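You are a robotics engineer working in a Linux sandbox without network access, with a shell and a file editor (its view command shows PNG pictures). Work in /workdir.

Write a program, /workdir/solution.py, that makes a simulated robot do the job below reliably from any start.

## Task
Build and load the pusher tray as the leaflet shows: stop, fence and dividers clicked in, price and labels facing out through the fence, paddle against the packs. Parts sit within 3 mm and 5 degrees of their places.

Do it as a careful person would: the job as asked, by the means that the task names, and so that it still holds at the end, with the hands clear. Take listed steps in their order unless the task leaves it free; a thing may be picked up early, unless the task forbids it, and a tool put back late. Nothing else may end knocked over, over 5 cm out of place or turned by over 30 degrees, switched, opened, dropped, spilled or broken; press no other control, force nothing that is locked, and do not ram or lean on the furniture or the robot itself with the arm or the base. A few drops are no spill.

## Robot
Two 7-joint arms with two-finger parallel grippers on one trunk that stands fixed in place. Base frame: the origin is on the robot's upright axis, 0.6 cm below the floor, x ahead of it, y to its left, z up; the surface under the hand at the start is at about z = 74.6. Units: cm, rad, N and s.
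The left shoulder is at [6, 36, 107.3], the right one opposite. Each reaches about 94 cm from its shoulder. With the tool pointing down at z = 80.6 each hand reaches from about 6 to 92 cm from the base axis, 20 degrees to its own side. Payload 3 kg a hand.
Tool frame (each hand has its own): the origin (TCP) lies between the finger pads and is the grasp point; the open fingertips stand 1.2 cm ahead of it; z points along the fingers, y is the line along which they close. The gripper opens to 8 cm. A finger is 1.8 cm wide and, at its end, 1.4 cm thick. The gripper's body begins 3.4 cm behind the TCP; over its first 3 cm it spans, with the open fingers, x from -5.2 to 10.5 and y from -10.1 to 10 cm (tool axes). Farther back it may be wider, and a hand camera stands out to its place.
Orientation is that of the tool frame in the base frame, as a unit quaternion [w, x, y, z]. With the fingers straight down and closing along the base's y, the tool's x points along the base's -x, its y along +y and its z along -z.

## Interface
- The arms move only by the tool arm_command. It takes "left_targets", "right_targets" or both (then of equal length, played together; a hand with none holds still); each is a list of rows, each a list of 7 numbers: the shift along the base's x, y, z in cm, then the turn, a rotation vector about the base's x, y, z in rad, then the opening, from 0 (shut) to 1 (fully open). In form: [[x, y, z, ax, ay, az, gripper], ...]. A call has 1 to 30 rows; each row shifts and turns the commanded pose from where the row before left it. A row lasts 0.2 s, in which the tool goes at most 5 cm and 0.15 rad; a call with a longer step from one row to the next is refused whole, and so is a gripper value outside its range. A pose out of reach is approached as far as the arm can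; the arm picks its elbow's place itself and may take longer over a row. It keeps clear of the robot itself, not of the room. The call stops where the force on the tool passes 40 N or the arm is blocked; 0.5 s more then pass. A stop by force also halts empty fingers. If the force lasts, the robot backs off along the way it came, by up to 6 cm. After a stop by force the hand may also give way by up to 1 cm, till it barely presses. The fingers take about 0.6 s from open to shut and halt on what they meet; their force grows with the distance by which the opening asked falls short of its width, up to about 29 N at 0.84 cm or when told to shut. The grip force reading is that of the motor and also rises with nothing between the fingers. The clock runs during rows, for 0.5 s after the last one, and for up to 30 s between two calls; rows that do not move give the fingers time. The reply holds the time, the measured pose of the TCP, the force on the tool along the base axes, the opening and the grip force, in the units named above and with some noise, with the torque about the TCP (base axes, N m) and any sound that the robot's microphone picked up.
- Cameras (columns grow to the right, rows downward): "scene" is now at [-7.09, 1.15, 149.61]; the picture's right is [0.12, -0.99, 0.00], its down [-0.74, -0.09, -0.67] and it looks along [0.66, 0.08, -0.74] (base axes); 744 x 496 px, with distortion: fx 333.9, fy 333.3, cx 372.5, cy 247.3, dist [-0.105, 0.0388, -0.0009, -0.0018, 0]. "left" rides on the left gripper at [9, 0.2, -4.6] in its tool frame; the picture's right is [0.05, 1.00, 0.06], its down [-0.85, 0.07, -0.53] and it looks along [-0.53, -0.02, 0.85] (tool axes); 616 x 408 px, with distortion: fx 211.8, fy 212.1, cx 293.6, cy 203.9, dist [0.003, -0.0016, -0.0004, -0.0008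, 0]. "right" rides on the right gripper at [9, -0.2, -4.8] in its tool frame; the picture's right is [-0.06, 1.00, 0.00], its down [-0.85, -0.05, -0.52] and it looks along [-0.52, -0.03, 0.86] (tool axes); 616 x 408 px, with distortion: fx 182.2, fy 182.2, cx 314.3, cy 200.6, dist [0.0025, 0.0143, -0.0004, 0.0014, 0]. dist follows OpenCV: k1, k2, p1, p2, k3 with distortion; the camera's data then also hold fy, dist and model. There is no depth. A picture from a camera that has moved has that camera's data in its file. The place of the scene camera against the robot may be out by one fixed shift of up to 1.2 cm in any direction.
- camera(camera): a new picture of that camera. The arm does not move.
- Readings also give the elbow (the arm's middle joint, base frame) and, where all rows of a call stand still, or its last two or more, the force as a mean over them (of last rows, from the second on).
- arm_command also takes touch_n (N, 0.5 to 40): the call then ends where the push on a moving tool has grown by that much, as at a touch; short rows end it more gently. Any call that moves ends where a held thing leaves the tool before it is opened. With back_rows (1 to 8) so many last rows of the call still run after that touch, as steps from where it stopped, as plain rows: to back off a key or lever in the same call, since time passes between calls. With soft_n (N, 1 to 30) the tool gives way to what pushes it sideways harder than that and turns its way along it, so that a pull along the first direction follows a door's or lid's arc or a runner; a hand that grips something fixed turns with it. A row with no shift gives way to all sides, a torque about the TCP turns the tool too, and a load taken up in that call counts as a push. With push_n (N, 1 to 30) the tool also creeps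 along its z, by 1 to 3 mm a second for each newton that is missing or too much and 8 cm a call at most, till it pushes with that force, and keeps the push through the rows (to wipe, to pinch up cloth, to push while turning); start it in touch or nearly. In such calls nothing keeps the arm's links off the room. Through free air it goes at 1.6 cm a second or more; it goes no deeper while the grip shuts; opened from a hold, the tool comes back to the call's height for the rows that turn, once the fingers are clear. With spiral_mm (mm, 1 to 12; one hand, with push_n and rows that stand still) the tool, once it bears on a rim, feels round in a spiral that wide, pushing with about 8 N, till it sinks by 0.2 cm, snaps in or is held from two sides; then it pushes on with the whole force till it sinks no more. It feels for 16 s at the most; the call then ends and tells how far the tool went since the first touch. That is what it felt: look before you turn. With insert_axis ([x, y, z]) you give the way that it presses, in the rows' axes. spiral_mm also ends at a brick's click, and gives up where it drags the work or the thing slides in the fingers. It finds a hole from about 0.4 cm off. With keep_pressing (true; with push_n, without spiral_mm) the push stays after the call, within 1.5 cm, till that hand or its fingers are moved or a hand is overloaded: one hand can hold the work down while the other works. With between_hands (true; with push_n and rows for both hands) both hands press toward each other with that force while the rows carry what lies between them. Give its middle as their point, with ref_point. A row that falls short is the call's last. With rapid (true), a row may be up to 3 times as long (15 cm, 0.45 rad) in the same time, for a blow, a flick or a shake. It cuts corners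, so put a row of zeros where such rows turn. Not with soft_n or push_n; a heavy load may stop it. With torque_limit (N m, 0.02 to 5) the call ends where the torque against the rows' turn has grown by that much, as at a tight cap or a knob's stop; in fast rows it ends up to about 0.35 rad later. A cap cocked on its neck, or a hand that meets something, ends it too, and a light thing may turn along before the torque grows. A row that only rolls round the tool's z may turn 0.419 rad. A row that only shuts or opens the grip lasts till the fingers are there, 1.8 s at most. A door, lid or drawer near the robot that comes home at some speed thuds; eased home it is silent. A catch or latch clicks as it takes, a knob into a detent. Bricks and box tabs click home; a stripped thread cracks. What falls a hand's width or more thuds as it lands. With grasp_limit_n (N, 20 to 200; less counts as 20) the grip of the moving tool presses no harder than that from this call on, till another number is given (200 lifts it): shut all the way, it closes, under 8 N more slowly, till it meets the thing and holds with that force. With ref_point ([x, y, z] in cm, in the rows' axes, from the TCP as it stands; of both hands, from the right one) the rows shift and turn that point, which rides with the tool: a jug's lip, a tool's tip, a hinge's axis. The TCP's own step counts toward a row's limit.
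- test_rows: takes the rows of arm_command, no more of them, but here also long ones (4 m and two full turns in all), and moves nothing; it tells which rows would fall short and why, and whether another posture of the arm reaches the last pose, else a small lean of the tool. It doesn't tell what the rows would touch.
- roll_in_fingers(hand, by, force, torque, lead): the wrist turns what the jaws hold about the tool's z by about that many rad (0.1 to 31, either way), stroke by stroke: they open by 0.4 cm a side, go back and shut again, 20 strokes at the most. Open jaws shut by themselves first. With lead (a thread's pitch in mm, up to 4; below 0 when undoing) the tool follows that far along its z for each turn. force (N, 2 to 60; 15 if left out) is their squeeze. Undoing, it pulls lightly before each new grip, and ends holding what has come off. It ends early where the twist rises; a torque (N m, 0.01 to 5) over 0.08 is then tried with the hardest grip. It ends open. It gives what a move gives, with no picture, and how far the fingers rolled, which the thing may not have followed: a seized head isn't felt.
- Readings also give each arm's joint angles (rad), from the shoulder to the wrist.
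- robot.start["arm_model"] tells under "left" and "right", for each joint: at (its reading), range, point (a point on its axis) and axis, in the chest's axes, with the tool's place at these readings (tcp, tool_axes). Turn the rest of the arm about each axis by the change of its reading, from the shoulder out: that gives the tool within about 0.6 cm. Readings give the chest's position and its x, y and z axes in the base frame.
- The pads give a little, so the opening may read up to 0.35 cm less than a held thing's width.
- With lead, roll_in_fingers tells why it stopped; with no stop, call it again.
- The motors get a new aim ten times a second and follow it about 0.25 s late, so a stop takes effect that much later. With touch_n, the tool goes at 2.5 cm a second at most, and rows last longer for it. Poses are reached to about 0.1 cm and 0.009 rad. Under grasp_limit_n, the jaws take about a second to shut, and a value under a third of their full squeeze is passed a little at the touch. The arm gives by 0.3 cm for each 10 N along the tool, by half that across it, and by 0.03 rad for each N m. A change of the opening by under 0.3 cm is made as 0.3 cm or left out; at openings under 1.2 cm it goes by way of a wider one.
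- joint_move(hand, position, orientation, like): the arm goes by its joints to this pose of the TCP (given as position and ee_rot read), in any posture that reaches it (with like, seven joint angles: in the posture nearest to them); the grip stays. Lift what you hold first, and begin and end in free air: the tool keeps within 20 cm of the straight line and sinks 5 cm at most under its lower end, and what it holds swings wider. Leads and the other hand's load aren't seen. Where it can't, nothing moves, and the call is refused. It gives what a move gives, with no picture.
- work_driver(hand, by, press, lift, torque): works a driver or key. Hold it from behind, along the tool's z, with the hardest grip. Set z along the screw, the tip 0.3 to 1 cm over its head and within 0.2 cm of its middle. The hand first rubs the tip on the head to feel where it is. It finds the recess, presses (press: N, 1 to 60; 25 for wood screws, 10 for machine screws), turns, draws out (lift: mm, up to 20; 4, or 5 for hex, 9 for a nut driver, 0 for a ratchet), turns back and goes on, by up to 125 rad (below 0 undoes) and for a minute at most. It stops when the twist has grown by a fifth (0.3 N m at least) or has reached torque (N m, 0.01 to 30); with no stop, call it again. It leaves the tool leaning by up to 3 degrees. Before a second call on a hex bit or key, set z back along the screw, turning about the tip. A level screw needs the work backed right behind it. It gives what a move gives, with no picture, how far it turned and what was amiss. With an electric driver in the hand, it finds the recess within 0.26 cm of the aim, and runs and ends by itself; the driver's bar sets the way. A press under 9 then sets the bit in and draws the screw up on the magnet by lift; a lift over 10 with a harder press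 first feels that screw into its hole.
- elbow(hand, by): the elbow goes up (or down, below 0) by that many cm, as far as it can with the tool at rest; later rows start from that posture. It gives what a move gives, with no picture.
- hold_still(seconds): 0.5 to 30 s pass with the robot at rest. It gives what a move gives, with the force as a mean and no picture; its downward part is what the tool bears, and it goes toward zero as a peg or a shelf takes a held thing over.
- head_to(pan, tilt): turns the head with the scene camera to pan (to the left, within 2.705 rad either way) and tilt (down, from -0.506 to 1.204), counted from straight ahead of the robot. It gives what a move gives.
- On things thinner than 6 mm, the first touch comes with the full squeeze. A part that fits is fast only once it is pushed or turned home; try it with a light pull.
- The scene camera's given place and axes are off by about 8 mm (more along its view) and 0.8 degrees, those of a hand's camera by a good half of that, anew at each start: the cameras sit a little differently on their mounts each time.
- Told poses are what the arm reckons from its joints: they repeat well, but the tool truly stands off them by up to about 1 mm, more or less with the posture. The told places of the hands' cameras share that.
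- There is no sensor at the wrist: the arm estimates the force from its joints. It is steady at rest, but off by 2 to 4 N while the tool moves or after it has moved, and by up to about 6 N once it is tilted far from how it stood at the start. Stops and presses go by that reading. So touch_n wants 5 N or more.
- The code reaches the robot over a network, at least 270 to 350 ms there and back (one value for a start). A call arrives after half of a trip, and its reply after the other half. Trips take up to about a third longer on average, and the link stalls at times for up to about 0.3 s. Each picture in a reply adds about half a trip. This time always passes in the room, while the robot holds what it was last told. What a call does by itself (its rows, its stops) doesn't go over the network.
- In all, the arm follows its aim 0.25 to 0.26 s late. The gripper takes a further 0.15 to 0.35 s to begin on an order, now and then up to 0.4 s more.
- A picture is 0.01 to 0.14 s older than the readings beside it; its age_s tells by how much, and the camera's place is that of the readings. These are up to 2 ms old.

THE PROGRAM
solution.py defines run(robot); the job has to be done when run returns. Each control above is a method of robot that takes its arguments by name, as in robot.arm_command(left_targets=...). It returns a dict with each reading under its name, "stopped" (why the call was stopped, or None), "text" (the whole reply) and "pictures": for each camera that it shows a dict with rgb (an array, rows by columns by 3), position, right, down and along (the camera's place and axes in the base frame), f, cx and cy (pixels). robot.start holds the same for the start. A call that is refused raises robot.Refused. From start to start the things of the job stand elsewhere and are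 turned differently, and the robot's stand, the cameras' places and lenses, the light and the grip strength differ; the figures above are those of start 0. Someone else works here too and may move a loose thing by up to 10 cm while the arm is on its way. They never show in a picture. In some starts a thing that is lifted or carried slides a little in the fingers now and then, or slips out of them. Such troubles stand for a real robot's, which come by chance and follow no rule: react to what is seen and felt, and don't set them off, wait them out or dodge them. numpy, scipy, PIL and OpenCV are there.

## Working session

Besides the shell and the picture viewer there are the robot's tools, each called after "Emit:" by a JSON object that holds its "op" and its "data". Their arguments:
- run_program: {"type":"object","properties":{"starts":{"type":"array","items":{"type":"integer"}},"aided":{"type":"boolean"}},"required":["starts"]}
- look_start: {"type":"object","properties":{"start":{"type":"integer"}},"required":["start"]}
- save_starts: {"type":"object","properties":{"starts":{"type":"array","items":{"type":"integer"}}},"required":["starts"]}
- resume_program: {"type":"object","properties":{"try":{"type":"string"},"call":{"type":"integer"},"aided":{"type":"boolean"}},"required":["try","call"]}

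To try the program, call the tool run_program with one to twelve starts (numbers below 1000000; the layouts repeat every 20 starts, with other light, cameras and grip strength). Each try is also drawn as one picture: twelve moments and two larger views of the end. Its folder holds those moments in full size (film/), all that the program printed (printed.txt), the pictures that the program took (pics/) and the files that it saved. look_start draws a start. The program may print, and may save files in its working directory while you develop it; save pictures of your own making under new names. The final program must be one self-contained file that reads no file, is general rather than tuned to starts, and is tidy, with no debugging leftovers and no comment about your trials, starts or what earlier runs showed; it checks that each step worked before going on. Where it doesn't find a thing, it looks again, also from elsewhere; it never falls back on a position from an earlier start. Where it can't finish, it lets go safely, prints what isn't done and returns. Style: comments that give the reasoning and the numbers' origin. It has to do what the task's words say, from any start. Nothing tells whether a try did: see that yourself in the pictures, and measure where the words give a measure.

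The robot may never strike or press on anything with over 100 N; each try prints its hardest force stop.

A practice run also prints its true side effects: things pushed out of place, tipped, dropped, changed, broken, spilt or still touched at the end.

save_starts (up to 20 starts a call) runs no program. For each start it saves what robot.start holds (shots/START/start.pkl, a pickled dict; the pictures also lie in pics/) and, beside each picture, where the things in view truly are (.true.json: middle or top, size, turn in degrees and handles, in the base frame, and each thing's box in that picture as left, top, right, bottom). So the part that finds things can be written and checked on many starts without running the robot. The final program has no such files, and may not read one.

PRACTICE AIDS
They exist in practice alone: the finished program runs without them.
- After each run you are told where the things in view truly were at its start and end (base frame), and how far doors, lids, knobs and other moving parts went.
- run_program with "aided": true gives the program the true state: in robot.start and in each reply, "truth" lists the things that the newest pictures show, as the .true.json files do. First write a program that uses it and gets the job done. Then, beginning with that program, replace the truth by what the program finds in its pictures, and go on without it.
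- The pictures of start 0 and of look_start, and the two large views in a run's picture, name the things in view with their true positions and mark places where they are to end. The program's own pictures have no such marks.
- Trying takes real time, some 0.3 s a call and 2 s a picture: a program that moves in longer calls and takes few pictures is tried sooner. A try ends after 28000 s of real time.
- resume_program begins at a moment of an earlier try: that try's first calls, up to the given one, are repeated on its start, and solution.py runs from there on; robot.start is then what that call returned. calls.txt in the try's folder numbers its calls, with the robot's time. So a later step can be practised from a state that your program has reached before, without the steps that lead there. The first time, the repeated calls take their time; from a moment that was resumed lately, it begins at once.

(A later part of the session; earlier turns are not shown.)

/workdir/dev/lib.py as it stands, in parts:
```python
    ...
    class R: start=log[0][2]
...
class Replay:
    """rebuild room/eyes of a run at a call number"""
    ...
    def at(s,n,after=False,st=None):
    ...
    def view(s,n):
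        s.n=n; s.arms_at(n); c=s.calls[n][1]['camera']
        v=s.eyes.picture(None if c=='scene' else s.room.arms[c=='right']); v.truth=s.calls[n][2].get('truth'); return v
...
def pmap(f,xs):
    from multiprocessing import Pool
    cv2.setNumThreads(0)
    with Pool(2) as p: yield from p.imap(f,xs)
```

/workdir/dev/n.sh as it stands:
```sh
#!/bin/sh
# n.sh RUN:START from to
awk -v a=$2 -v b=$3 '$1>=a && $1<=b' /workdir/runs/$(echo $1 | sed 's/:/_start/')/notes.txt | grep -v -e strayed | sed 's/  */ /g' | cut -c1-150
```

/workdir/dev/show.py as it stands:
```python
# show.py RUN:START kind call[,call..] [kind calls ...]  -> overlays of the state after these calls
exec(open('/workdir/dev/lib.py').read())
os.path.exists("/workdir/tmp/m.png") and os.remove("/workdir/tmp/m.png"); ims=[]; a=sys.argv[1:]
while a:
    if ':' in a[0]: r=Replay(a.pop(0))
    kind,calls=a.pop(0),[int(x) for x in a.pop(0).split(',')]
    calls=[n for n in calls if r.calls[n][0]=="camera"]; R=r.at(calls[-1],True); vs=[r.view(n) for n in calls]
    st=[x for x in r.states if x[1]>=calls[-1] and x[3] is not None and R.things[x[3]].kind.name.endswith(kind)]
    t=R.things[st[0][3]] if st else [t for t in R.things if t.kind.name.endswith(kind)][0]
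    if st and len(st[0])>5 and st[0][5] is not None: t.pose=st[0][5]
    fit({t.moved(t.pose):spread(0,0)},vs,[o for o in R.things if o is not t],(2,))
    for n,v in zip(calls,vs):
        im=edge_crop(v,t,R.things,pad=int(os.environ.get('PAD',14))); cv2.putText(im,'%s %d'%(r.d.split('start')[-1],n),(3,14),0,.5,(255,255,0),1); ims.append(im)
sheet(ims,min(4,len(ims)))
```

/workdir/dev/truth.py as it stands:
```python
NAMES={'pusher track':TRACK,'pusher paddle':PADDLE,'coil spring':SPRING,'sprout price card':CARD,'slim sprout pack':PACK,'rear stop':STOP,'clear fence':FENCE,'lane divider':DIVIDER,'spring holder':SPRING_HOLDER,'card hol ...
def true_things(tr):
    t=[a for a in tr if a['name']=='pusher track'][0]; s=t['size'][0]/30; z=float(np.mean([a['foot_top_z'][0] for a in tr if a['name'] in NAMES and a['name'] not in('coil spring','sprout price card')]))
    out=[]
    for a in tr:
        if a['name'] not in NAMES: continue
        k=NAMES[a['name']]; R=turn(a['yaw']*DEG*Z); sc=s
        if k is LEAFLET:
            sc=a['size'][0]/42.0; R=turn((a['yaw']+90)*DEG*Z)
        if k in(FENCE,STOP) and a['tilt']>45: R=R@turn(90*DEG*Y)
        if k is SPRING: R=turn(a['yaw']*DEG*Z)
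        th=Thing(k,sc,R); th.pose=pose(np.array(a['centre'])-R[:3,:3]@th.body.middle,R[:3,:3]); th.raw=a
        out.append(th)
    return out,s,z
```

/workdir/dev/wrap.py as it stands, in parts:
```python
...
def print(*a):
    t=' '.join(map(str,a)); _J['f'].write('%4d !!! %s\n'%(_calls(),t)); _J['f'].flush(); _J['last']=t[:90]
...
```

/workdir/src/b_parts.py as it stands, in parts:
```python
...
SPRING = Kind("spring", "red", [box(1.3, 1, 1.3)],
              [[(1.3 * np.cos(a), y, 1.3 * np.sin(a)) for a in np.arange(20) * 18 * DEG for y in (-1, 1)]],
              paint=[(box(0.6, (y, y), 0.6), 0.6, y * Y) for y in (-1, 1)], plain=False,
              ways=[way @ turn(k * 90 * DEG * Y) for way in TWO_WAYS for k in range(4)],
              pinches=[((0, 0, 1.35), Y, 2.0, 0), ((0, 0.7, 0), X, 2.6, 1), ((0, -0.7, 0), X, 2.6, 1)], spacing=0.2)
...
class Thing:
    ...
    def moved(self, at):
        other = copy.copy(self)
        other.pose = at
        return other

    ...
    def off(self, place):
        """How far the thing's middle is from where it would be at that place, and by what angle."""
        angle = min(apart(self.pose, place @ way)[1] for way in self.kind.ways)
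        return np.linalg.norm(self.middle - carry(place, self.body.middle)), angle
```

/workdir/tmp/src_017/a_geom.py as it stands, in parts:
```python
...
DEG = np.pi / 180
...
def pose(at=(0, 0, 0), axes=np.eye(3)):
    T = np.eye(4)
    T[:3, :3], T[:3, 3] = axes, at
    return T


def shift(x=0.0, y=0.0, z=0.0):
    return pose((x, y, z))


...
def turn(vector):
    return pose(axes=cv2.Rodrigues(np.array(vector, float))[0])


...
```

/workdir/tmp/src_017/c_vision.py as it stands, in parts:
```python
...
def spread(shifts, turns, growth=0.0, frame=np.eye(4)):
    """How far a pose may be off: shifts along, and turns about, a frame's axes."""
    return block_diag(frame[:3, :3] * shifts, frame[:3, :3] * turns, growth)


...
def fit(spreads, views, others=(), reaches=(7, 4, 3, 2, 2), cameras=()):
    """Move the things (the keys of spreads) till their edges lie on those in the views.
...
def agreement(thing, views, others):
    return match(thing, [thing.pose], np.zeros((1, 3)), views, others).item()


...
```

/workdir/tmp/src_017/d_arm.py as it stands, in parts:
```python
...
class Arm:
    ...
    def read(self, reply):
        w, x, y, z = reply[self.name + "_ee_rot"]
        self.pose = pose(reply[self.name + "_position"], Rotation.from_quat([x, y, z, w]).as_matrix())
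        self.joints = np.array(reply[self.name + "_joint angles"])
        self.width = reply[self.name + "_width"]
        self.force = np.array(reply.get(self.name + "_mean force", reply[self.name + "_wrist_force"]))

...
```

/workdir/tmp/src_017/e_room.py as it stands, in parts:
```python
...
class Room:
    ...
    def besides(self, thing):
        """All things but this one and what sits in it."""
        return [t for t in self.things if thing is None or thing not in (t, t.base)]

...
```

```bash
cd /workdir && cat src/e_room.py; cat src/d_arm.py
```

```text
# ---------------------------------------------------------------------------------------------
# Keeping clear
# ---------------------------------------------------------------------------------------------

FAR = 4.0           # gaps wider than this are all alike
PASSING = 2.2       # gap kept at speed: the arm lags behind its aim and rounds corners
TALLEST = 11.0      # no part of the kit stands higher


class Room:
    """What is known to be in the way: the table, the things on it and the two arms."""

    def __init__(self, arms, table):
        self.arms, self.table = arms, table
        self.things = []
        self.lost = []          # those of them that have to be sought anew
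        self.footing = box((20, 110), 50, (table,))     # the part of the table on which the kit lies
        self.unseen = TALLEST   # until the table is surveyed, a pack may be anywhere

    def other(self, arm):
        return self.arms[self.arms[0] is arm]

    def of_kind(self, kind):
        return [thing for thing in self.things if thing.kind is kind]

    @property
    def track(self):
        return self.things[0]

    def holder(self, thing):
        return next((arm for arm in self.arms if arm.load is thing), None)

    def move(self, thing, to):
        """Note that a thing, with all that sits in it, is now at that pose."""
        for rider in self.things:
            if rider.base is thing:
                self.move(rider, to @ inverse(thing.pose) @ rider.pose)
        thing.pose = to

    def along(self, thing):
        """How far behind the track's middle the thing is."""
        return (inverse(self.track.pose) @ thing.pose)[0, 3]

    def slide(self, paddle, to):
        """Note that the paddle has slid along the rail to that x, and the packs before it as far as they had to."""
        packs = sorted((pack for pack in self.of_kind(PACK) if pack.base), key=self.along, reverse=True)
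        for number, thing in enumerate([paddle, *packs]):
            ahead = (PACK_TO_PADDLE + (number - 1) * PACK_PITCH) * thing.scale
            far = min(to - ahead - self.along(thing), 0) if number else to - self.along(thing)
            self.move(thing, pose(far * self.track.pose[:3, 0]) @ thing.pose)

    def besides(self, thing):
        """All things but this one and what sits in it."""
        return [t for t in self.things if thing is None or thing not in (t, t.base)]

    def movable_for(self, thing):
        """The packs that may be set aside to get at that thing."""
        return [] if self.holder(thing) or thing.kind is PACK else [pack for pack in self.of_kind(PACK) if not pack.base]

    def clashes(self, thing, others):
        """Whether the thing would lie partly inside the table or another thing."""
        points = carry(thing.pose, thing.look.points)
        return points[:, 2].min() < self.table - 0.5 or any(
            (other.look.gap(carry(inverse(other.pose), points)) < -0.35).any() for other in others)

    def overhang(self, spots):
        """How far spots lie outside the footing. The table's edges are not known, but it lies under that."""
        sides = ConvexHull(self.footing[:, :2]).equations
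        return (spots[..., :2] @ sides[:, :2].T + sides[:, 2]).max(axis=-1)

    def gaps_at(self, thing, places):
        """The gaps that the thing would leave to the others at these places."""
        points = thing.body.points[::5]
        return self.gaps_to(self.besides(thing), np.array([carry(T, points) for T in places]), 0)

    def resting_places(self, thing):
        """Poses in which the thing can be left on free spots of the table."""
        if thing.kind is CARD:      # it can't be picked off the bare table
            return [holder.pose @ way @ thing.sized(CARD_IN_HOLDER) for holder in self.of_kind(CARD_HOLDER) for way in TWO_WAYS]
        spots = grid(self.footing.mean(axis=0), 40, 60, 1.5).reshape(-1, 3)
        spots = spots[self.overhang(spots) < -1.5]
        room = np.min([t.gap(spots) for t in self.things], axis=0)
        rests = thing.kind.rests[:{PADDLE: 3, FENCE: 3, STOP: 3, PACK: 2, DIVIDER: 2}.get(thing.kind, 1)]
        places = []
        for _ in range(12):
            spot = spots[room.argmax()]
            room[np.linalg.norm(spots - spot, axis=1) < 10] = 0
            places += [thing.resting(rest, spot, angle) for rest in rests for angle in np.arange(0, 360, 30) * DEG]
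        return [T for T, gap in zip(places, self.gaps_at(thing, places)) if gap > 2]

    def crowding(self, thing, place):
        """How much the thing would hinder a hand, 10 cm wide to each side, at the other parts."""
        middle = carry(place, thing.body.middle)
        return sum(max(0, 17 - t.gap(middle)) / 2 for t in self.things
                   if t is not thing and t.kind in (TRACK, PADDLE, SPRING, FENCE, STOP, CARD, DIVIDER))

    def gaps_to(self, things, centres, radii):
        """For each row of balls, its least gap to the things and to the room around the table."""
        x, y, z = np.moveaxis(centres, 2, 0).copy()
        radii = np.broadcast_to(radii, x.shape)
        # There may be a wall right behind the kit, and signs as tall as the leaflet on the next tables.
        low, high = self.footing.min(axis=0), self.footing.max(axis=0)
        aside, height = np.maximum(low[1] - y, y - high[1]), z - self.table
        around = np.minimum(high[0] + 8 - x, np.maximum(height - 30, 0.7 * (height + 11 - aside)))
        gaps = np.minimum(around - radii, FAR)
        within = radii + FAR
        for thing in things:
            corners = carry(thing.pose, thing.body.corners)
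            middle, half = (corners.max(axis=0) + corners.min(axis=0)) / 2, np.ptp(corners, axis=0) / 2
            near = np.nonzero((abs(x - middle[0]) - half[0] < within) & (abs(y - middle[1]) - half[1] < within)
                              & (z - middle[2] - half[2] < within))
            gaps[near] = np.minimum(gaps[near], thing.gap(centres[near]) - radii[near])
        return gaps.min(axis=1)

    def gaps_to_other_arm(self, arm, centres, radii):
        other = self.other(arm)
        return gaps_between(centres, radii, *other.balls(other.pose, other.joints, other.width))

    def passing_gaps(self, arm, tools, joints):
        """Least gaps of the arm, with what it holds, to everything else, for each tool pose."""
        others = self.besides(arm.load)
        centres, radii = arm.balls(tools, joints, max(arm.width, arm.opening))
        gaps = [self.gaps_to(others, centres, radii), self.gaps_to_other_arm(arm, centres, radii),
                (centres[..., 2] - radii).min(axis=1) - self.table - self.unseen]
        if arm.load:
            points = np.array([carry(T @ arm.hold, arm.load.body.points[::3]) for T in tools])
            gaps += [self.gaps_to(others, points, 0), points[..., 2].min(axis=1) - self.table]
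        return np.min(gaps, axis=0)

    def route(self, arm, goal):
        """The lowest clear way to the goal: straight up, across by the joints, and straight down.

        Gives the tool poses at both ends of the way across and the postures along it, or None.
        """
        ends, (last, strain) = (arm.aim, goal), arm.postures(goal)
        if np.isinf(strain[0]):
            return None
        at_ends = self.passing_gaps(arm, ends, [arm.joints, last[0]])
        for height in min(T[2, 3] for T in ends) + np.array([0, 3, 6, 9, 13, 17, 22, 28, 35]):
            (rise, rising), (fall, falling) = arm.climb(arm.aim, height, arm.joints), arm.climb(goal, height)
            # Legs of one radian at most keep the tool as near to their chords as joint_move wants.
            legs = 1 + int(abs(falling[-1] - rising[-1])[:6].max())
            arched = min(rise[-1][2, 3], fall[-1][2, 3]) < height - 1       # an end is too far off to be raised
            keys = np.linspace(rising[-1], falling[-1], 1 + max(legs, 3 * arched))
            if arched:
                keys[1:-1] = [arm.climb(T, height, q)[1][-1] for T, q in zip(arm.forward(keys)[0], keys)][1:-1]
            # So many cm, at most, does the hand move for one radian of each joint.
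            count = 1 + int((abs(np.diff(keys, axis=0)) * [80, 80, 60, 60, 35, 35, 12]).max() / 2.5)
            across = np.vstack([np.linspace(a, b, 1 + count)[1:] for a, b in zip(keys, keys[1:])])
            tools, joints = np.array([*rise, *arm.forward(across)[0][:-1], *fall]), [*rising, *across[:-1], *falling]
            # Near its ends, a way need be no freer than the end itself.
            wanted = np.min([np.minimum(PASSING, gap - 0.3 + 0.12 * np.linalg.norm((tools - end)[:, :2, 3], axis=1))
                             for gap, end in zip(at_ends, ends)], axis=0)
            if (self.passing_gaps(arm, tools, joints) >= wanted).all():
                return rise[-1], fall[-1], keys[1:]
        return None

    def travel(self, arm, goal, then=()):
        """Take the arm to the goal. Tells whether there is a way, and it reaches the poses meant to follow."""
        route = self.route(arm, goal)
        if not route:
            return False
        lifted, over, postures = route
        pace, stopped = 0.5 if arm.load else 0.8, None
        if lifted[2, 3] > arm.aim[2, 3] or not arm.load and abs(arm.width - arm.opening) > 0.3:
            stopped = arm.go(lifted, pace=pace)
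        stopped = stopped or arm.swing(postures, over)
        if not stopped and over[2, 3] > goal[2, 3]:
            stopped = arm.go(goal, pace=pace)
        distance, angle = apart(arm.pose, goal)
        if stopped or distance > 1 or angle > 3 * DEG:
            arm.aim = arm.pose
            arm.shunned += [] if stopped else [goal, *then]
            raise Trouble(stopped or f"the {arm.name} arm fell short")
        return not then or arm.can_follow(then)

    def park(self, arm):
        """If the way is barred, the other arm leaves first; else this one feels its way up."""
        other = self.other(arm)
        for _ in range(4):
            if arm.parked() or self.travel(arm, arm.parking):
                return
            if other.parked() or other.load or not self.travel(other, other.parking):
                arm.feel(shift(z=6) @ arm.aim, step=0.5, force=10)
        raise Trouble(f"the {arm.name} arm has no way out")

    def make_way(self, arm, tools):
        """Park the other arm if it is near any of these tool poses."""
        joints = arm.postures(tools)[0]
        if not self.other(arm).load and self.gaps_to_other_arm(arm, *arm.balls(tools, joints, OPEN)).min() < PASSING:
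            self.park(self.other(arm))

    def bring(self, arm, goal, then=()):
        """Travel, with the other arm out of the way; an empty hand may start afresh from its parking place."""
        self.make_way(arm, [goal, *then])
        for first in [None] + [a for a in (self.other(arm), arm) if not a.load]:
            if first:
                self.park(first)
            if self.travel(arm, goal, then):
                return
        arm.shunned += [goal, *then]
        raise Trouble(f"the {arm.name} arm has no clear way")
# ---------------------------------------------------------------------------------------------
# The arms
# ---------------------------------------------------------------------------------------------

OPEN = 8.0                      # the gripper's full opening
ROW_CM, ROW_RAD, ROWS = 4.8, 0.145, 30      # just under what arm_command takes
DOWN = pose(axes=np.diag([-1.0, 1, -1]))    # fingers down, camera toward the robot


def beads(*strings):
    """Balls (x, y, z, radius) that overlap along each (from, to, radius)."""
    return np.array([(*centre, radius) for a, b, radius in strings
                     for centre in np.linspace(a, b, 1 + int(np.ceil(np.linalg.norm(np.subtract(b, a))
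                                                                     / max(radius, 0.9))))])


# The hand as balls in the tool frame; a finger's y counts from its pad.
FINGER = beads(*[((x, 0.3, z), (x, 1.1, z), 0.3) for x in (-0.63, 0, 0.63) for z in (0.93, 0.2)],
               ((0, 0.95, -0.6), (0, 0.95, -0.6), 0.95), ((0, 1.2, -1.7), (0, 1.5, -2.8), 1.15))
HAND = beads(((0, -8.5, -5.4), (0, 8.5, -5.4), 2.1), ((0, -7.5, -9), (0, 7.5, -9), 3.0),       # body
             *[((x, -0.7, z), (x, 0.7, z), 0.7) for x, z in ((-4.6, -5.1), (-4.6, -7.5))],      # rear block
             ((-3.8, 0, -6), (-3.8, 0, -6.8), 1.4),
             *[((x, -0.7, z), (x, 0.7, z), 0.7) for x, z in ((8.55, -5.4), (9.9, -6.8))],       # camera
             ((8.3, 0, -5.9), (9.1, 0, -6.9), 1.2), ((7, 0, -7.6), (4, 0, -8.7), 1.4),
             ((0, 0, -13), (0, 0, -27), 4.7), ((0, -6.8, -13.5), (0, 6.8, -13.5), 2.6))         # wrist


def hand_balls(tools, width):
    """Centres (pose by ball) and radii of the balls of a hand, open by one width or one for each pose."""
    balls = np.vstack([FINGER, FINGER * [1, -1, 1, 1], HAND])
    outward = np.repeat([0.5, -0.5, 0], [len(FINGER), len(FINGER), len(HAND)])[:, None] * Y
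    tools = np.reshape(tools, (-1, 4, 4))
    centres = balls[:, :3] + np.reshape(width, (-1, 1, 1)) * outward
    return centres @ tools[:, :3, :3].transpose(0, 2, 1) + tools[:, None, :3, 3], balls[:, 3]


def gaps_between(centres, radii, theirs, sizes):
    """For each row of one arm's balls, the gap to the other's. The robot itself holds them 2 cm apart."""
    mine, big = radii > 0.9, sizes > 0.9
    between = cdist(centres[:, mine].reshape(-1, 3), theirs[0, big]) - sizes[big]
    return (between.min(axis=1).reshape(len(centres), -1) - radii[mine]).min(axis=1) - 2


class Trouble(Exception):
    """A step did not go as planned."""


class Arm:
    """One arm: its model, its latest readings and its moves."""

    def __init__(self, robot, name, listen):
        self.robot, self.name, self.listen = robot, name, listen
        self.side = 1 if name == "left" else -1
        model = robot.start["arm_model"][name]
        chest = pose(robot.start["chest position"], np.transpose(robot.start["chest axes"]))
        self.zero = np.array(model["at"])
        self.low, self.high = np.transpose(model["range"])
        self.points, self.axes = carry(chest, model["point"]), unit(model["axis"]) @ chest[:3, :3].T
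        self.tool = chest @ pose(model["tcp"], Rotation.from_matrix(np.transpose(model["tool_axes"])).as_matrix())
        self.shoulder = self.points[0]
        self.read(robot.start)
        self.aim, self.opening = self.pose, self.width      # what was last commanded
        self.load = self.hold = None                        # the thing held, and its pose in the tool frame
        self.gripped = 0                                    # its width
        self.shunned = []                                   # tool poses at which something went wrong
        # Beside the table and high up, the hand is out of the other's way and of the scene camera's.
        self.parking = shift(38, 62 * self.side, 110) @ turn(0.6 * self.side * Z) @ DOWN

    def read(self, reply):
        w, x, y, z = reply[self.name + "_ee_rot"]
        self.pose = pose(reply[self.name + "_position"], Rotation.from_quat([x, y, z, w]).as_matrix())
        self.joints = np.array(reply[self.name + "_joint angles"])
        self.width = reply[self.name + "_width"]
        self.force = np.array(reply.get(self.name + "_mean force", reply[self.name + "_wrist_force"]))

    def parked(self):
        return apart(self.pose, self.parking)[0] < 1

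    def holding(self):
        return self.load is not None and self.width > 0.4 * self.gripped

    def check_load(self):
        if not self.holding():
            raise Trouble(f"the {self.load.kind.name} has slipped out of the fingers")

    def forward(self, joints):
        """Tool poses, and each joint's point and axis, for rows of joint angles."""
        T = np.tile(np.eye(4), (len(joints), 1, 1))
        points, axes = [], []
        for point, axis, angle in zip(self.points, self.axes, (joints - self.zero).T):
            points.append(T[:, :3, :3] @ point + T[:, :3, 3])
            axes.append(T[:, :3, :3] @ axis)
            T[:, :3, :3] = T[:, :3, :3] @ Rotation.from_rotvec(np.outer(angle, axis)).as_matrix()
            T[:, :3, 3] = points[-1] - T[:, :3, :3] @ point
        return T @ self.tool, np.stack(points, axis=1), np.stack(axes, axis=1)

    def postures(self, tools, joints=None):
        """Joint angles for tool poses, and how strained they are: elbow up, or nearest to those given.

        The strain is near 0 in an easy posture, and infinite out of reach. It is 1 and more near a
        joint's end, a straight elbow, a straight wrist, the head's post or the other arm's foot.
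        """
        tools = np.array(tools).reshape(-1, 4, 4)
        middle = (self.low + self.high) / 2
        upright = np.array([0, 0, 1, 0, 0.05, 0, 0]) * (joints is None)
        if joints is None:
            joints = np.tile([0, 0.3, 0, 2.0, 0, 0.85, middle[6]], (len(tools), 1))
            out = tools[:, :3, 3] - 20 * tools[:, :3, 2] - self.shoulder
            joints[:, 0] = np.arctan2(out[:, 1], out[:, 0]) * self.axes[0, 2]
            now, _, axes = self.forward(joints)
            twist = Rotation.from_matrix(tools[:, :3, :3] @ now[:, :3, :3].transpose(0, 2, 1)).as_quat()
            joints[:, 6] += 2 * np.arctan2((twist[:, :3] * axes[:, 6]).sum(axis=1), twist[:, 3])
        for bias in [0.03] * 7 + [0] * 5:
            now, points, axes = self.forward(joints)
            # 30 cm weigh as much as one radian.
            miss = np.c_[(tools - now)[:, :3, 3] / 30,
                         Rotation.from_matrix(tools[:, :3, :3] @ now[:, :3, :3].transpose(0, 2, 1)).as_rotvec()]
            J = np.concatenate([np.cross(axes, now[:, None, :3, 3] - points) / 30, axes], axis=2)
            pull = bias * upright
            step = np.linalg.solve(J @ J.transpose(0, 2, 1) + np.diag(pull + 0.003 + bias),
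                                   J @ miss[..., None] - (pull * joints)[..., None])[..., 0]
            joints = joints + step / np.maximum(1, abs(step).max(axis=1, keepdims=True) / 0.6)
            joints[:, 6] = (joints[:, 6] - middle[6] + np.pi) % (2 * np.pi) - np.pi + middle[6]
        spare = np.minimum(joints - self.low, self.high - joints).min(axis=1)
        posts = [(-12, 0), self.shoulder[:2] * [1, -1]]
        off_body = cdist(points[:, [3, 5], :2].reshape(-1, 2), posts).reshape(-1, 4).min(axis=1)
        nearness = [1.3 - spare / 0.4, 2.6 - joints[:, 3] / 0.4, 1 - joints[:, 5] / 0.35, (joints[:, 4] / 1.5) ** 2,
                    (27 - off_body) / 4]
        reached = (np.linalg.norm(miss, axis=1) < 0.004) & (spare > 0.06) & (off_body > 20)
        return joints, np.where(reached, (np.maximum(nearness, 0) ** 2).sum(axis=0), np.inf)

    def climb(self, tool, height, joints=None):
        """Tool poses and joint angles from that pose straight up to the height, or as far as the arm reaches."""
        lift = max(height - tool[2, 3], 0)
        tools = [up(z, tool) for z in np.linspace(0, lift, 1 + int(np.ceil(lift / 2)))]
        joints, strain = self.postures(tools, None if joints is None else np.tile(joints, (len(tools), 1)))
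        count = 1 + np.isfinite(strain[1:]).cumprod().sum()
        return tools[:count], joints[:count]

    def balls(self, tools, joints, width):
        """Centres (pose by ball) and radii of balls that fill the hand and the arm."""
        tools = np.reshape(tools, (-1, 4, 4))
        points = self.forward(np.reshape(joints, (-1, 7)))[1]
        behind_wrist = tools[:, :3, 3] - 20.7 * tools[:, :3, 2]
        centres, radii = [[part] for part in hand_balls(tools, width)]
        for a, b, count, radius in ((behind_wrist, points[:, 5], 3, 5.5), (points[:, 5], points[:, 3], 8, 8.0),
                                    (points[:, 3], points[:, 1], 5, 9.0)):
            centres.append(np.linspace(a, b, count, axis=1))
            radii.append(np.full(count, radius))
        return np.concatenate(centres, axis=1), np.concatenate(radii)

    def rows(self, poses, pace):
        rows, last = [], self.aim
        for goal in poses:
            step = step_between(last, goal)
            length = max(np.linalg.norm(step[:3]) / ROW_CM, np.linalg.norm(step[3:]) / ROW_RAD)
            count = max(1, int(np.ceil(length / pace)))
            rows += [[*map(float, step / count), float(np.clip(self.opening / OPEN, 0, 1))]] * count
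            last = goal
        return rows

    def can_follow(self, poses):
        """Ask the robot whether it reaches all along these poses."""
        try:
            reply = self.robot.test_rows(**{self.name + "_targets": self.rows(poses, np.inf)})
        except self.robot.Refused:
            return False
        return "every row is in reach" in reply["text"]

    def take_in(self, reply):
        """Note the reply to a move. Tells why the move stopped early, if it did."""
        self.listen(reply)
        if reply["stopped"]:
            self.aim = self.pose
            if "left the tool" in reply["stopped"]:     # the fingers are still closing on nothing
                self.listen(self.robot.hold_still(seconds=1.5))
        return reply["stopped"]

    def go(self, *poses, pace=1.0, **options):
        """Move through the poses at that share of full speed. Tells why it stopped early, if it did."""
        rows = self.rows(poses, pace)
        for first in range(0, len(rows), ROWS):
            stopped = self.take_in(self.robot.arm_command(**{self.name + "_targets": rows[first:first + ROWS]}, **options))
            if stopped:
                return stopped
        self.aim = poses[-1]
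        return None

    def swing(self, postures, goal):
        """Move by the joints through the postures, the last being the goal's. Tells why it stopped early, if it did.

        Rows would leave the posture to the arm, whose shoulder then drifts till it turns over.
        """
        for posture, tool in zip(postures, [*self.forward(postures)[0][:-1], goal]):
            orientation = np.roll(Rotation.from_matrix(tool[:3, :3]).as_quat(), 1)
            try:
                stopped = self.take_in(self.robot.joint_move(hand=self.name, position=tool[:3, 3].tolist(),
                                                             orientation=orientation.tolist(), like=posture.tolist()))
            except self.robot.Refused:
                note("refused", None, None, *tool[:3, 3])  # DEV
                stopped = self.go(*self.forward(np.linspace(self.joints, posture, 9))[0][1:-1], tool, pace=0.6)
            if stopped:
                return stopped
            self.aim = tool
        return None

    def set_opening(self, opening, **options):
        self.opening = opening
        return self.go(self.aim, **options)

    def aim_for(self, goal):
        """What to command for that goal, given how far the tool now stands off its aim."""
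        return stepped(self.aim, step_between(self.pose, goal))

    def settle(self, goal, within=0.03):
        """Take out the millimetre by which friction in the joints leaves the tool short of its aim."""
        for _ in range(5):
            distance, angle = apart(self.pose, goal)
            if max(distance, 8 * angle) < within or distance > 0.6:
                break
            self.go(stepped(self.aim, 0.8 * step_between(self.pose, goal)))

    def feel(self, goal, step=0.12, force=6):
        """Go toward the goal by that step a row, till something is touched. Tells whether it was."""
        for _ in range(4):
            before = self.pose
            if not self.go(goal, pace=step / ROW_CM, touch_n=force):
                return False
            # The force is only estimated, so a touch counts once the tool can't get on.
            if apart(before, self.pose)[0] < 0.1 or self.load and not self.holding():
                break
        return True
```

```bash
cd /workdir && cat > tmp/t30.py <<'E'
exec(open('/workdir/dev/lib.py').read())
def one(d):
    r=Replay(d); out=[]
    for i,st in enumerate(r.states):
        if st[2]!='load': continue
        n=st[1]; prev=r.states[i-1]; R=r.at(n,st=prev); arm=[a for a in R.arms if a.load]
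        if not arm: continue
        arm=arm[0]; load=arm.load
        ns=[k for k in (n-1,n) if r.calls[k][0]=='camera']; vs=[r.view(k) for k in ns]
        tr=[a for v in vs for a in v.truth or [] if NAMES.get(a['name']) is load.kind]
        if not tr: continue
        tr=min(tr,key=lambda a:np.linalg.norm(load.middle-a['centre'])); others=R.besides(load); turning=load.kind is not SPRING
        c=[]; t0=time.process_time()
        for ang in (0,-12,12)[:1+2*turning]:
          for x in np.arange(-2,3)*0.9:
            for z in np.arange(-2,3)*0.9:
                if ang and (abs(x)+abs(z))/0.9%2>.5: continue
                start=arm.pose@shift(x,0,z)@turn(ang*DEG*Y)@arm.hold
                slip=spread((0.4,0.05,0.4),(0.015,0.12*turning,0.015),frame=arm.pose)
                slip[:3,3:6]=np.cross(slip[3:6,3:6].T,(start-arm.pose)[:3,3]).T
                t=load.moved(start); fit({t:slip},vs,others,(7,4,3,2))
                c.append([t.support,0,np.linalg.norm(t.middle-tr['centre']),*t.off(load.pose),t])
        c.sort(key=lambda x:-x[0]); keep=[]
        for x in c:
            if all(np.dot(x[-1].off(k[-1].pose),(1,5))>0.3 for k in keep) and (len(keep)<8 or x[2]<0.35): x[1]=agreement(x[-1],vs,others); keep.append(x)
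        out.append((d.split('/')[-1],n,load.kind.name,len(vs),np.array([k[:-1] for k in keep]),time.process_time()-t0))
    return out
ds=sorted(glob.glob('/workdir/runs/01[78]_*'))+['/workdir/runs/015_start%d'%i for i in (11,7,9)]
res=[x for o in pmap(one,ds) for x in o]
pickle.dump(res,open('/workdir/tmp/t30.pkl','wb')); print(len(res),np.mean([x[-1] for x in res]))
E
OMP_NUM_THREADS=1 timeout 570 python tmp/t30.py
```

```text
134 1.5376087186716412
```

```bash
cd /workdir && cat > tmp/t31.py <<'E'
import pickle,numpy as np
np.set_printoptions(precision=2,suppress=True,linewidth=170)
res=pickle.load(open('/workdir/tmp/t30.pkl','rb'))
for w in (0,.5,1):
    print('w',w)
    for k in sorted({r[2] for r in res}):
        m=[]
        for d,n,kind,nv,c,t in res:
            if kind!=k or d=='018_start5' and n>340: continue
            s=c[:,0]+w*c[:,1]; good=c[:,2]<0.33; bad=c[:,2]>0.45
            m.append((round(s[good].max(initial=0)-s[bad].max(initial=0),2),d[2:].replace('_start',':'),n))
        m.sort(); print('  ',k,len(m),[(float(a),b,c) for a,b,c in m[:4]],m[len(m)//2][0])
E
python tmp/t31.py
```

```text
w 0
   divider 23 [(-0.03, '8:12', 305), (0.0, '8:0', 348), (0.0, '8:12', 413), (0.01, '8:10', 375)] 0.04
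   fence 14 [(0.06, '8:5', 175), (0.12, '8:17', 613), (0.16, '8:10', 184), (0.17, '8:8', 173)] 0.22
   pack 36 [(-0.48, '8:0', 574), (-0.02, '8:12', 483), (0.01, '8:0', 450), (0.04, '7:18', 592)] 0.08
   paddle 24 [(0.08, '5:9', 80), (0.09, '5:7', 77), (0.09, '5:9', 82), (0.1, '5:7', 79)] 0.25
   price card 11 [(0.0, '8:9', 322), (0.01, '8:0', 313), (0.04, '8:8', 294), (0.09, '7:18', 427)] 0.09
   spring 12 [(-0.04, '8:17', 550), (0.02, '7:18', 163), (0.05, '8:12', 117), (0.05, '8:5', 113)] 0.13
   stop 12 [(0.09, '8:8', 244), (0.16, '8:9', 248), (0.18, '8:12', 221), (0.2, '5:11', 238)] 0.34
w 0.5
   divider 23 [(-0.03, '8:12', 305), (0.01, '8:0', 348), (0.01, '8:4', 370), (0.02, '8:12', 413)] 0.05
   fence 14 [(0.08, '8:5', 175), (0.17, '8:10', 184), (0.17, '8:17', 613), (0.19, '7:18', 249)] 0.25
   pack 36 [(-0.87, '8:0', 574), (-0.01, '7:3', 487), (0.01, '8:12', 483), (0.03, '8:0', 450)] 0.11
   paddle 24 [(0.1, '5:7', 77), (0.1, '5:9', 80), (0.11, '5:7', 125), (0.12, '5:7', 79)] 0.27
   price card 11 [(0.0, '8:9', 322), (0.01, '8:0', 313), (0.04, '8:8', 294), (0.09, '7:18', 427)] 0.09
   spring 12 [(-0.05, '8:10', 125), (-0.04, '8:17', 550), (0.02, '7:18', 163), (0.04, '8:9', 123)] 0.08
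   stop 12 [(0.08, '8:8', 244), (0.16, '8:9', 248), (0.22, '8:12', 221), (0.27, '5:11', 238)] 0.4
w 1
   divider 23 [(-0.02, '8:12', 305), (0.01, '8:4', 370), (0.02, '8:0', 348), (0.03, '8:12', 413)] 0.07
   fence 14 [(0.09, '8:5', 175), (0.18, '8:10', 184), (0.19, '7:18', 249), (0.22, '8:9', 181)] 0.23
   pack 36 [(-1.26, '8:0', 574), (-0.09, '7:3', 487), (0.03, '8:12', 483), (0.04, '8:0', 450)] 0.11
   paddle 24 [(0.11, '5:7', 77), (0.11, '5:7', 125), (0.12, '5:9', 80), (0.14, '5:11', 142)] 0.28
   price card 11 [(0.0, '8:9', 322), (0.01, '8:0', 313), (0.04, '8:8', 294), (0.09, '7:18', 427)] 0.09
   spring 12 [(-0.18, '8:10', 125), (-0.13, '8:9', 123), (-0.04, '8:17', 550), (0.02, '7:18', 163)] 0.08
   stop 12 [(0.08, '8:8', 244), (0.16, '8:9', 248), (0.26, '8:12', 221), (0.31, '8:4', 286)] 0.43
```

```bash
cd /workdir && OMP_NUM_THREADS=1 PAD=25 python dev/show.py 018:12 divider 304,305 018:0 divider 347,348 pack 573,574 018:9 card 321,322 018:17 spring 549,550 018:12 pack 482,483; sh dev/n.sh 018:0 490 610 | grep -v 'confirm track'
```

```text
 492 918 lower pack 0.24 0.01 -0.05 0.58
 494 923 wiggled pack -0.02 -0.01 0.57
 504 940 lower pack -0.24 -0.00 0.05 0.57
 506 946 wiggled pack -0.09 0.06 0.60
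 507 !!! Trouble: the pack does not go into its seat
 507 949 plan pack 0.13 1.00 1.00 0.00
 511 952 load pack sup 0.61 moved 0.60 0.7 err(0.02 -0.03 0.00|1 t0) 0.53 0.87
 522 972 lower pack 0.00 0.05 -0.02 0.05
 533 983 confirm pack sup 0.59 moved 0.05 0.2 err(-0.00 -0.07 -0.02|0 t0) 0.57 0.54
 533 983 check pack 1.00 0.05 0.00
 533 983 STEP load_rear_pack 109.16
 533 983 plan pack 0.32 1.00 1.00 0.00
 538 994 confirm pack sup 0.39 moved 0.24 1.7 err(0.55 0.19 -0.04|11 t0) 0.45 0.79
 547 1010 search pack sup 0.62 mer 0.64 err(0.44 0.45 0.18|10 t0) 
 547 1010 plan pack 0.36 1.00 1.00 0.00
 551 1030 confirm pack sup 0.37 moved 0.13 3.3 err(0.41 0.58 0.18|11 t0) 0.52 1.00
 560 1046 search pack sup 0.59 mer 0.62 err(0.49 0.42 0.01|10 t0) 
 560 1046 plan pack 0.36 1.00 1.00 0.00
 564 1066 confirm pack sup 0.43 moved 0.12 1.9 err(0.54 0.31 0.01|10 t0) 0.56 1.00
 567 1073 grip pack 0.00 4.76 4.51 -0.06 -0.11 0.05
 574 1084 load pack sup 0.44 moved 0.20 2.1 err(-0.18 0.44 -0.20|3 t10) 0.44 0.85
 586 1107 lower pack 0.00 -0.04 -0.01 -0.02
 597 1119 confirm pack sup 0.57 moved 0.25 0.2 err(0.01 -0.07 -0.02|0 t0) 0.63 0.70
 597 1119 check pack 1.00 0.25 0.00
 605 1134 confirm pack sup 0.59 moved 0.03 0.2 err(-0.00 -0.06 -0.01|0 t0) 0.67 0.99
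 605 1134 check pack 1.00 0.22 0.01
 605 !!! Trouble: the pack is not in its seat
 606 1137 plan pack 0.43 -1.00 1.00 0.00
 608 1144 confirm pack sup 0.55 moved 0.02 0.2 err(0.05 -0.04 0.00|0 t0) 0.58 0.29
```

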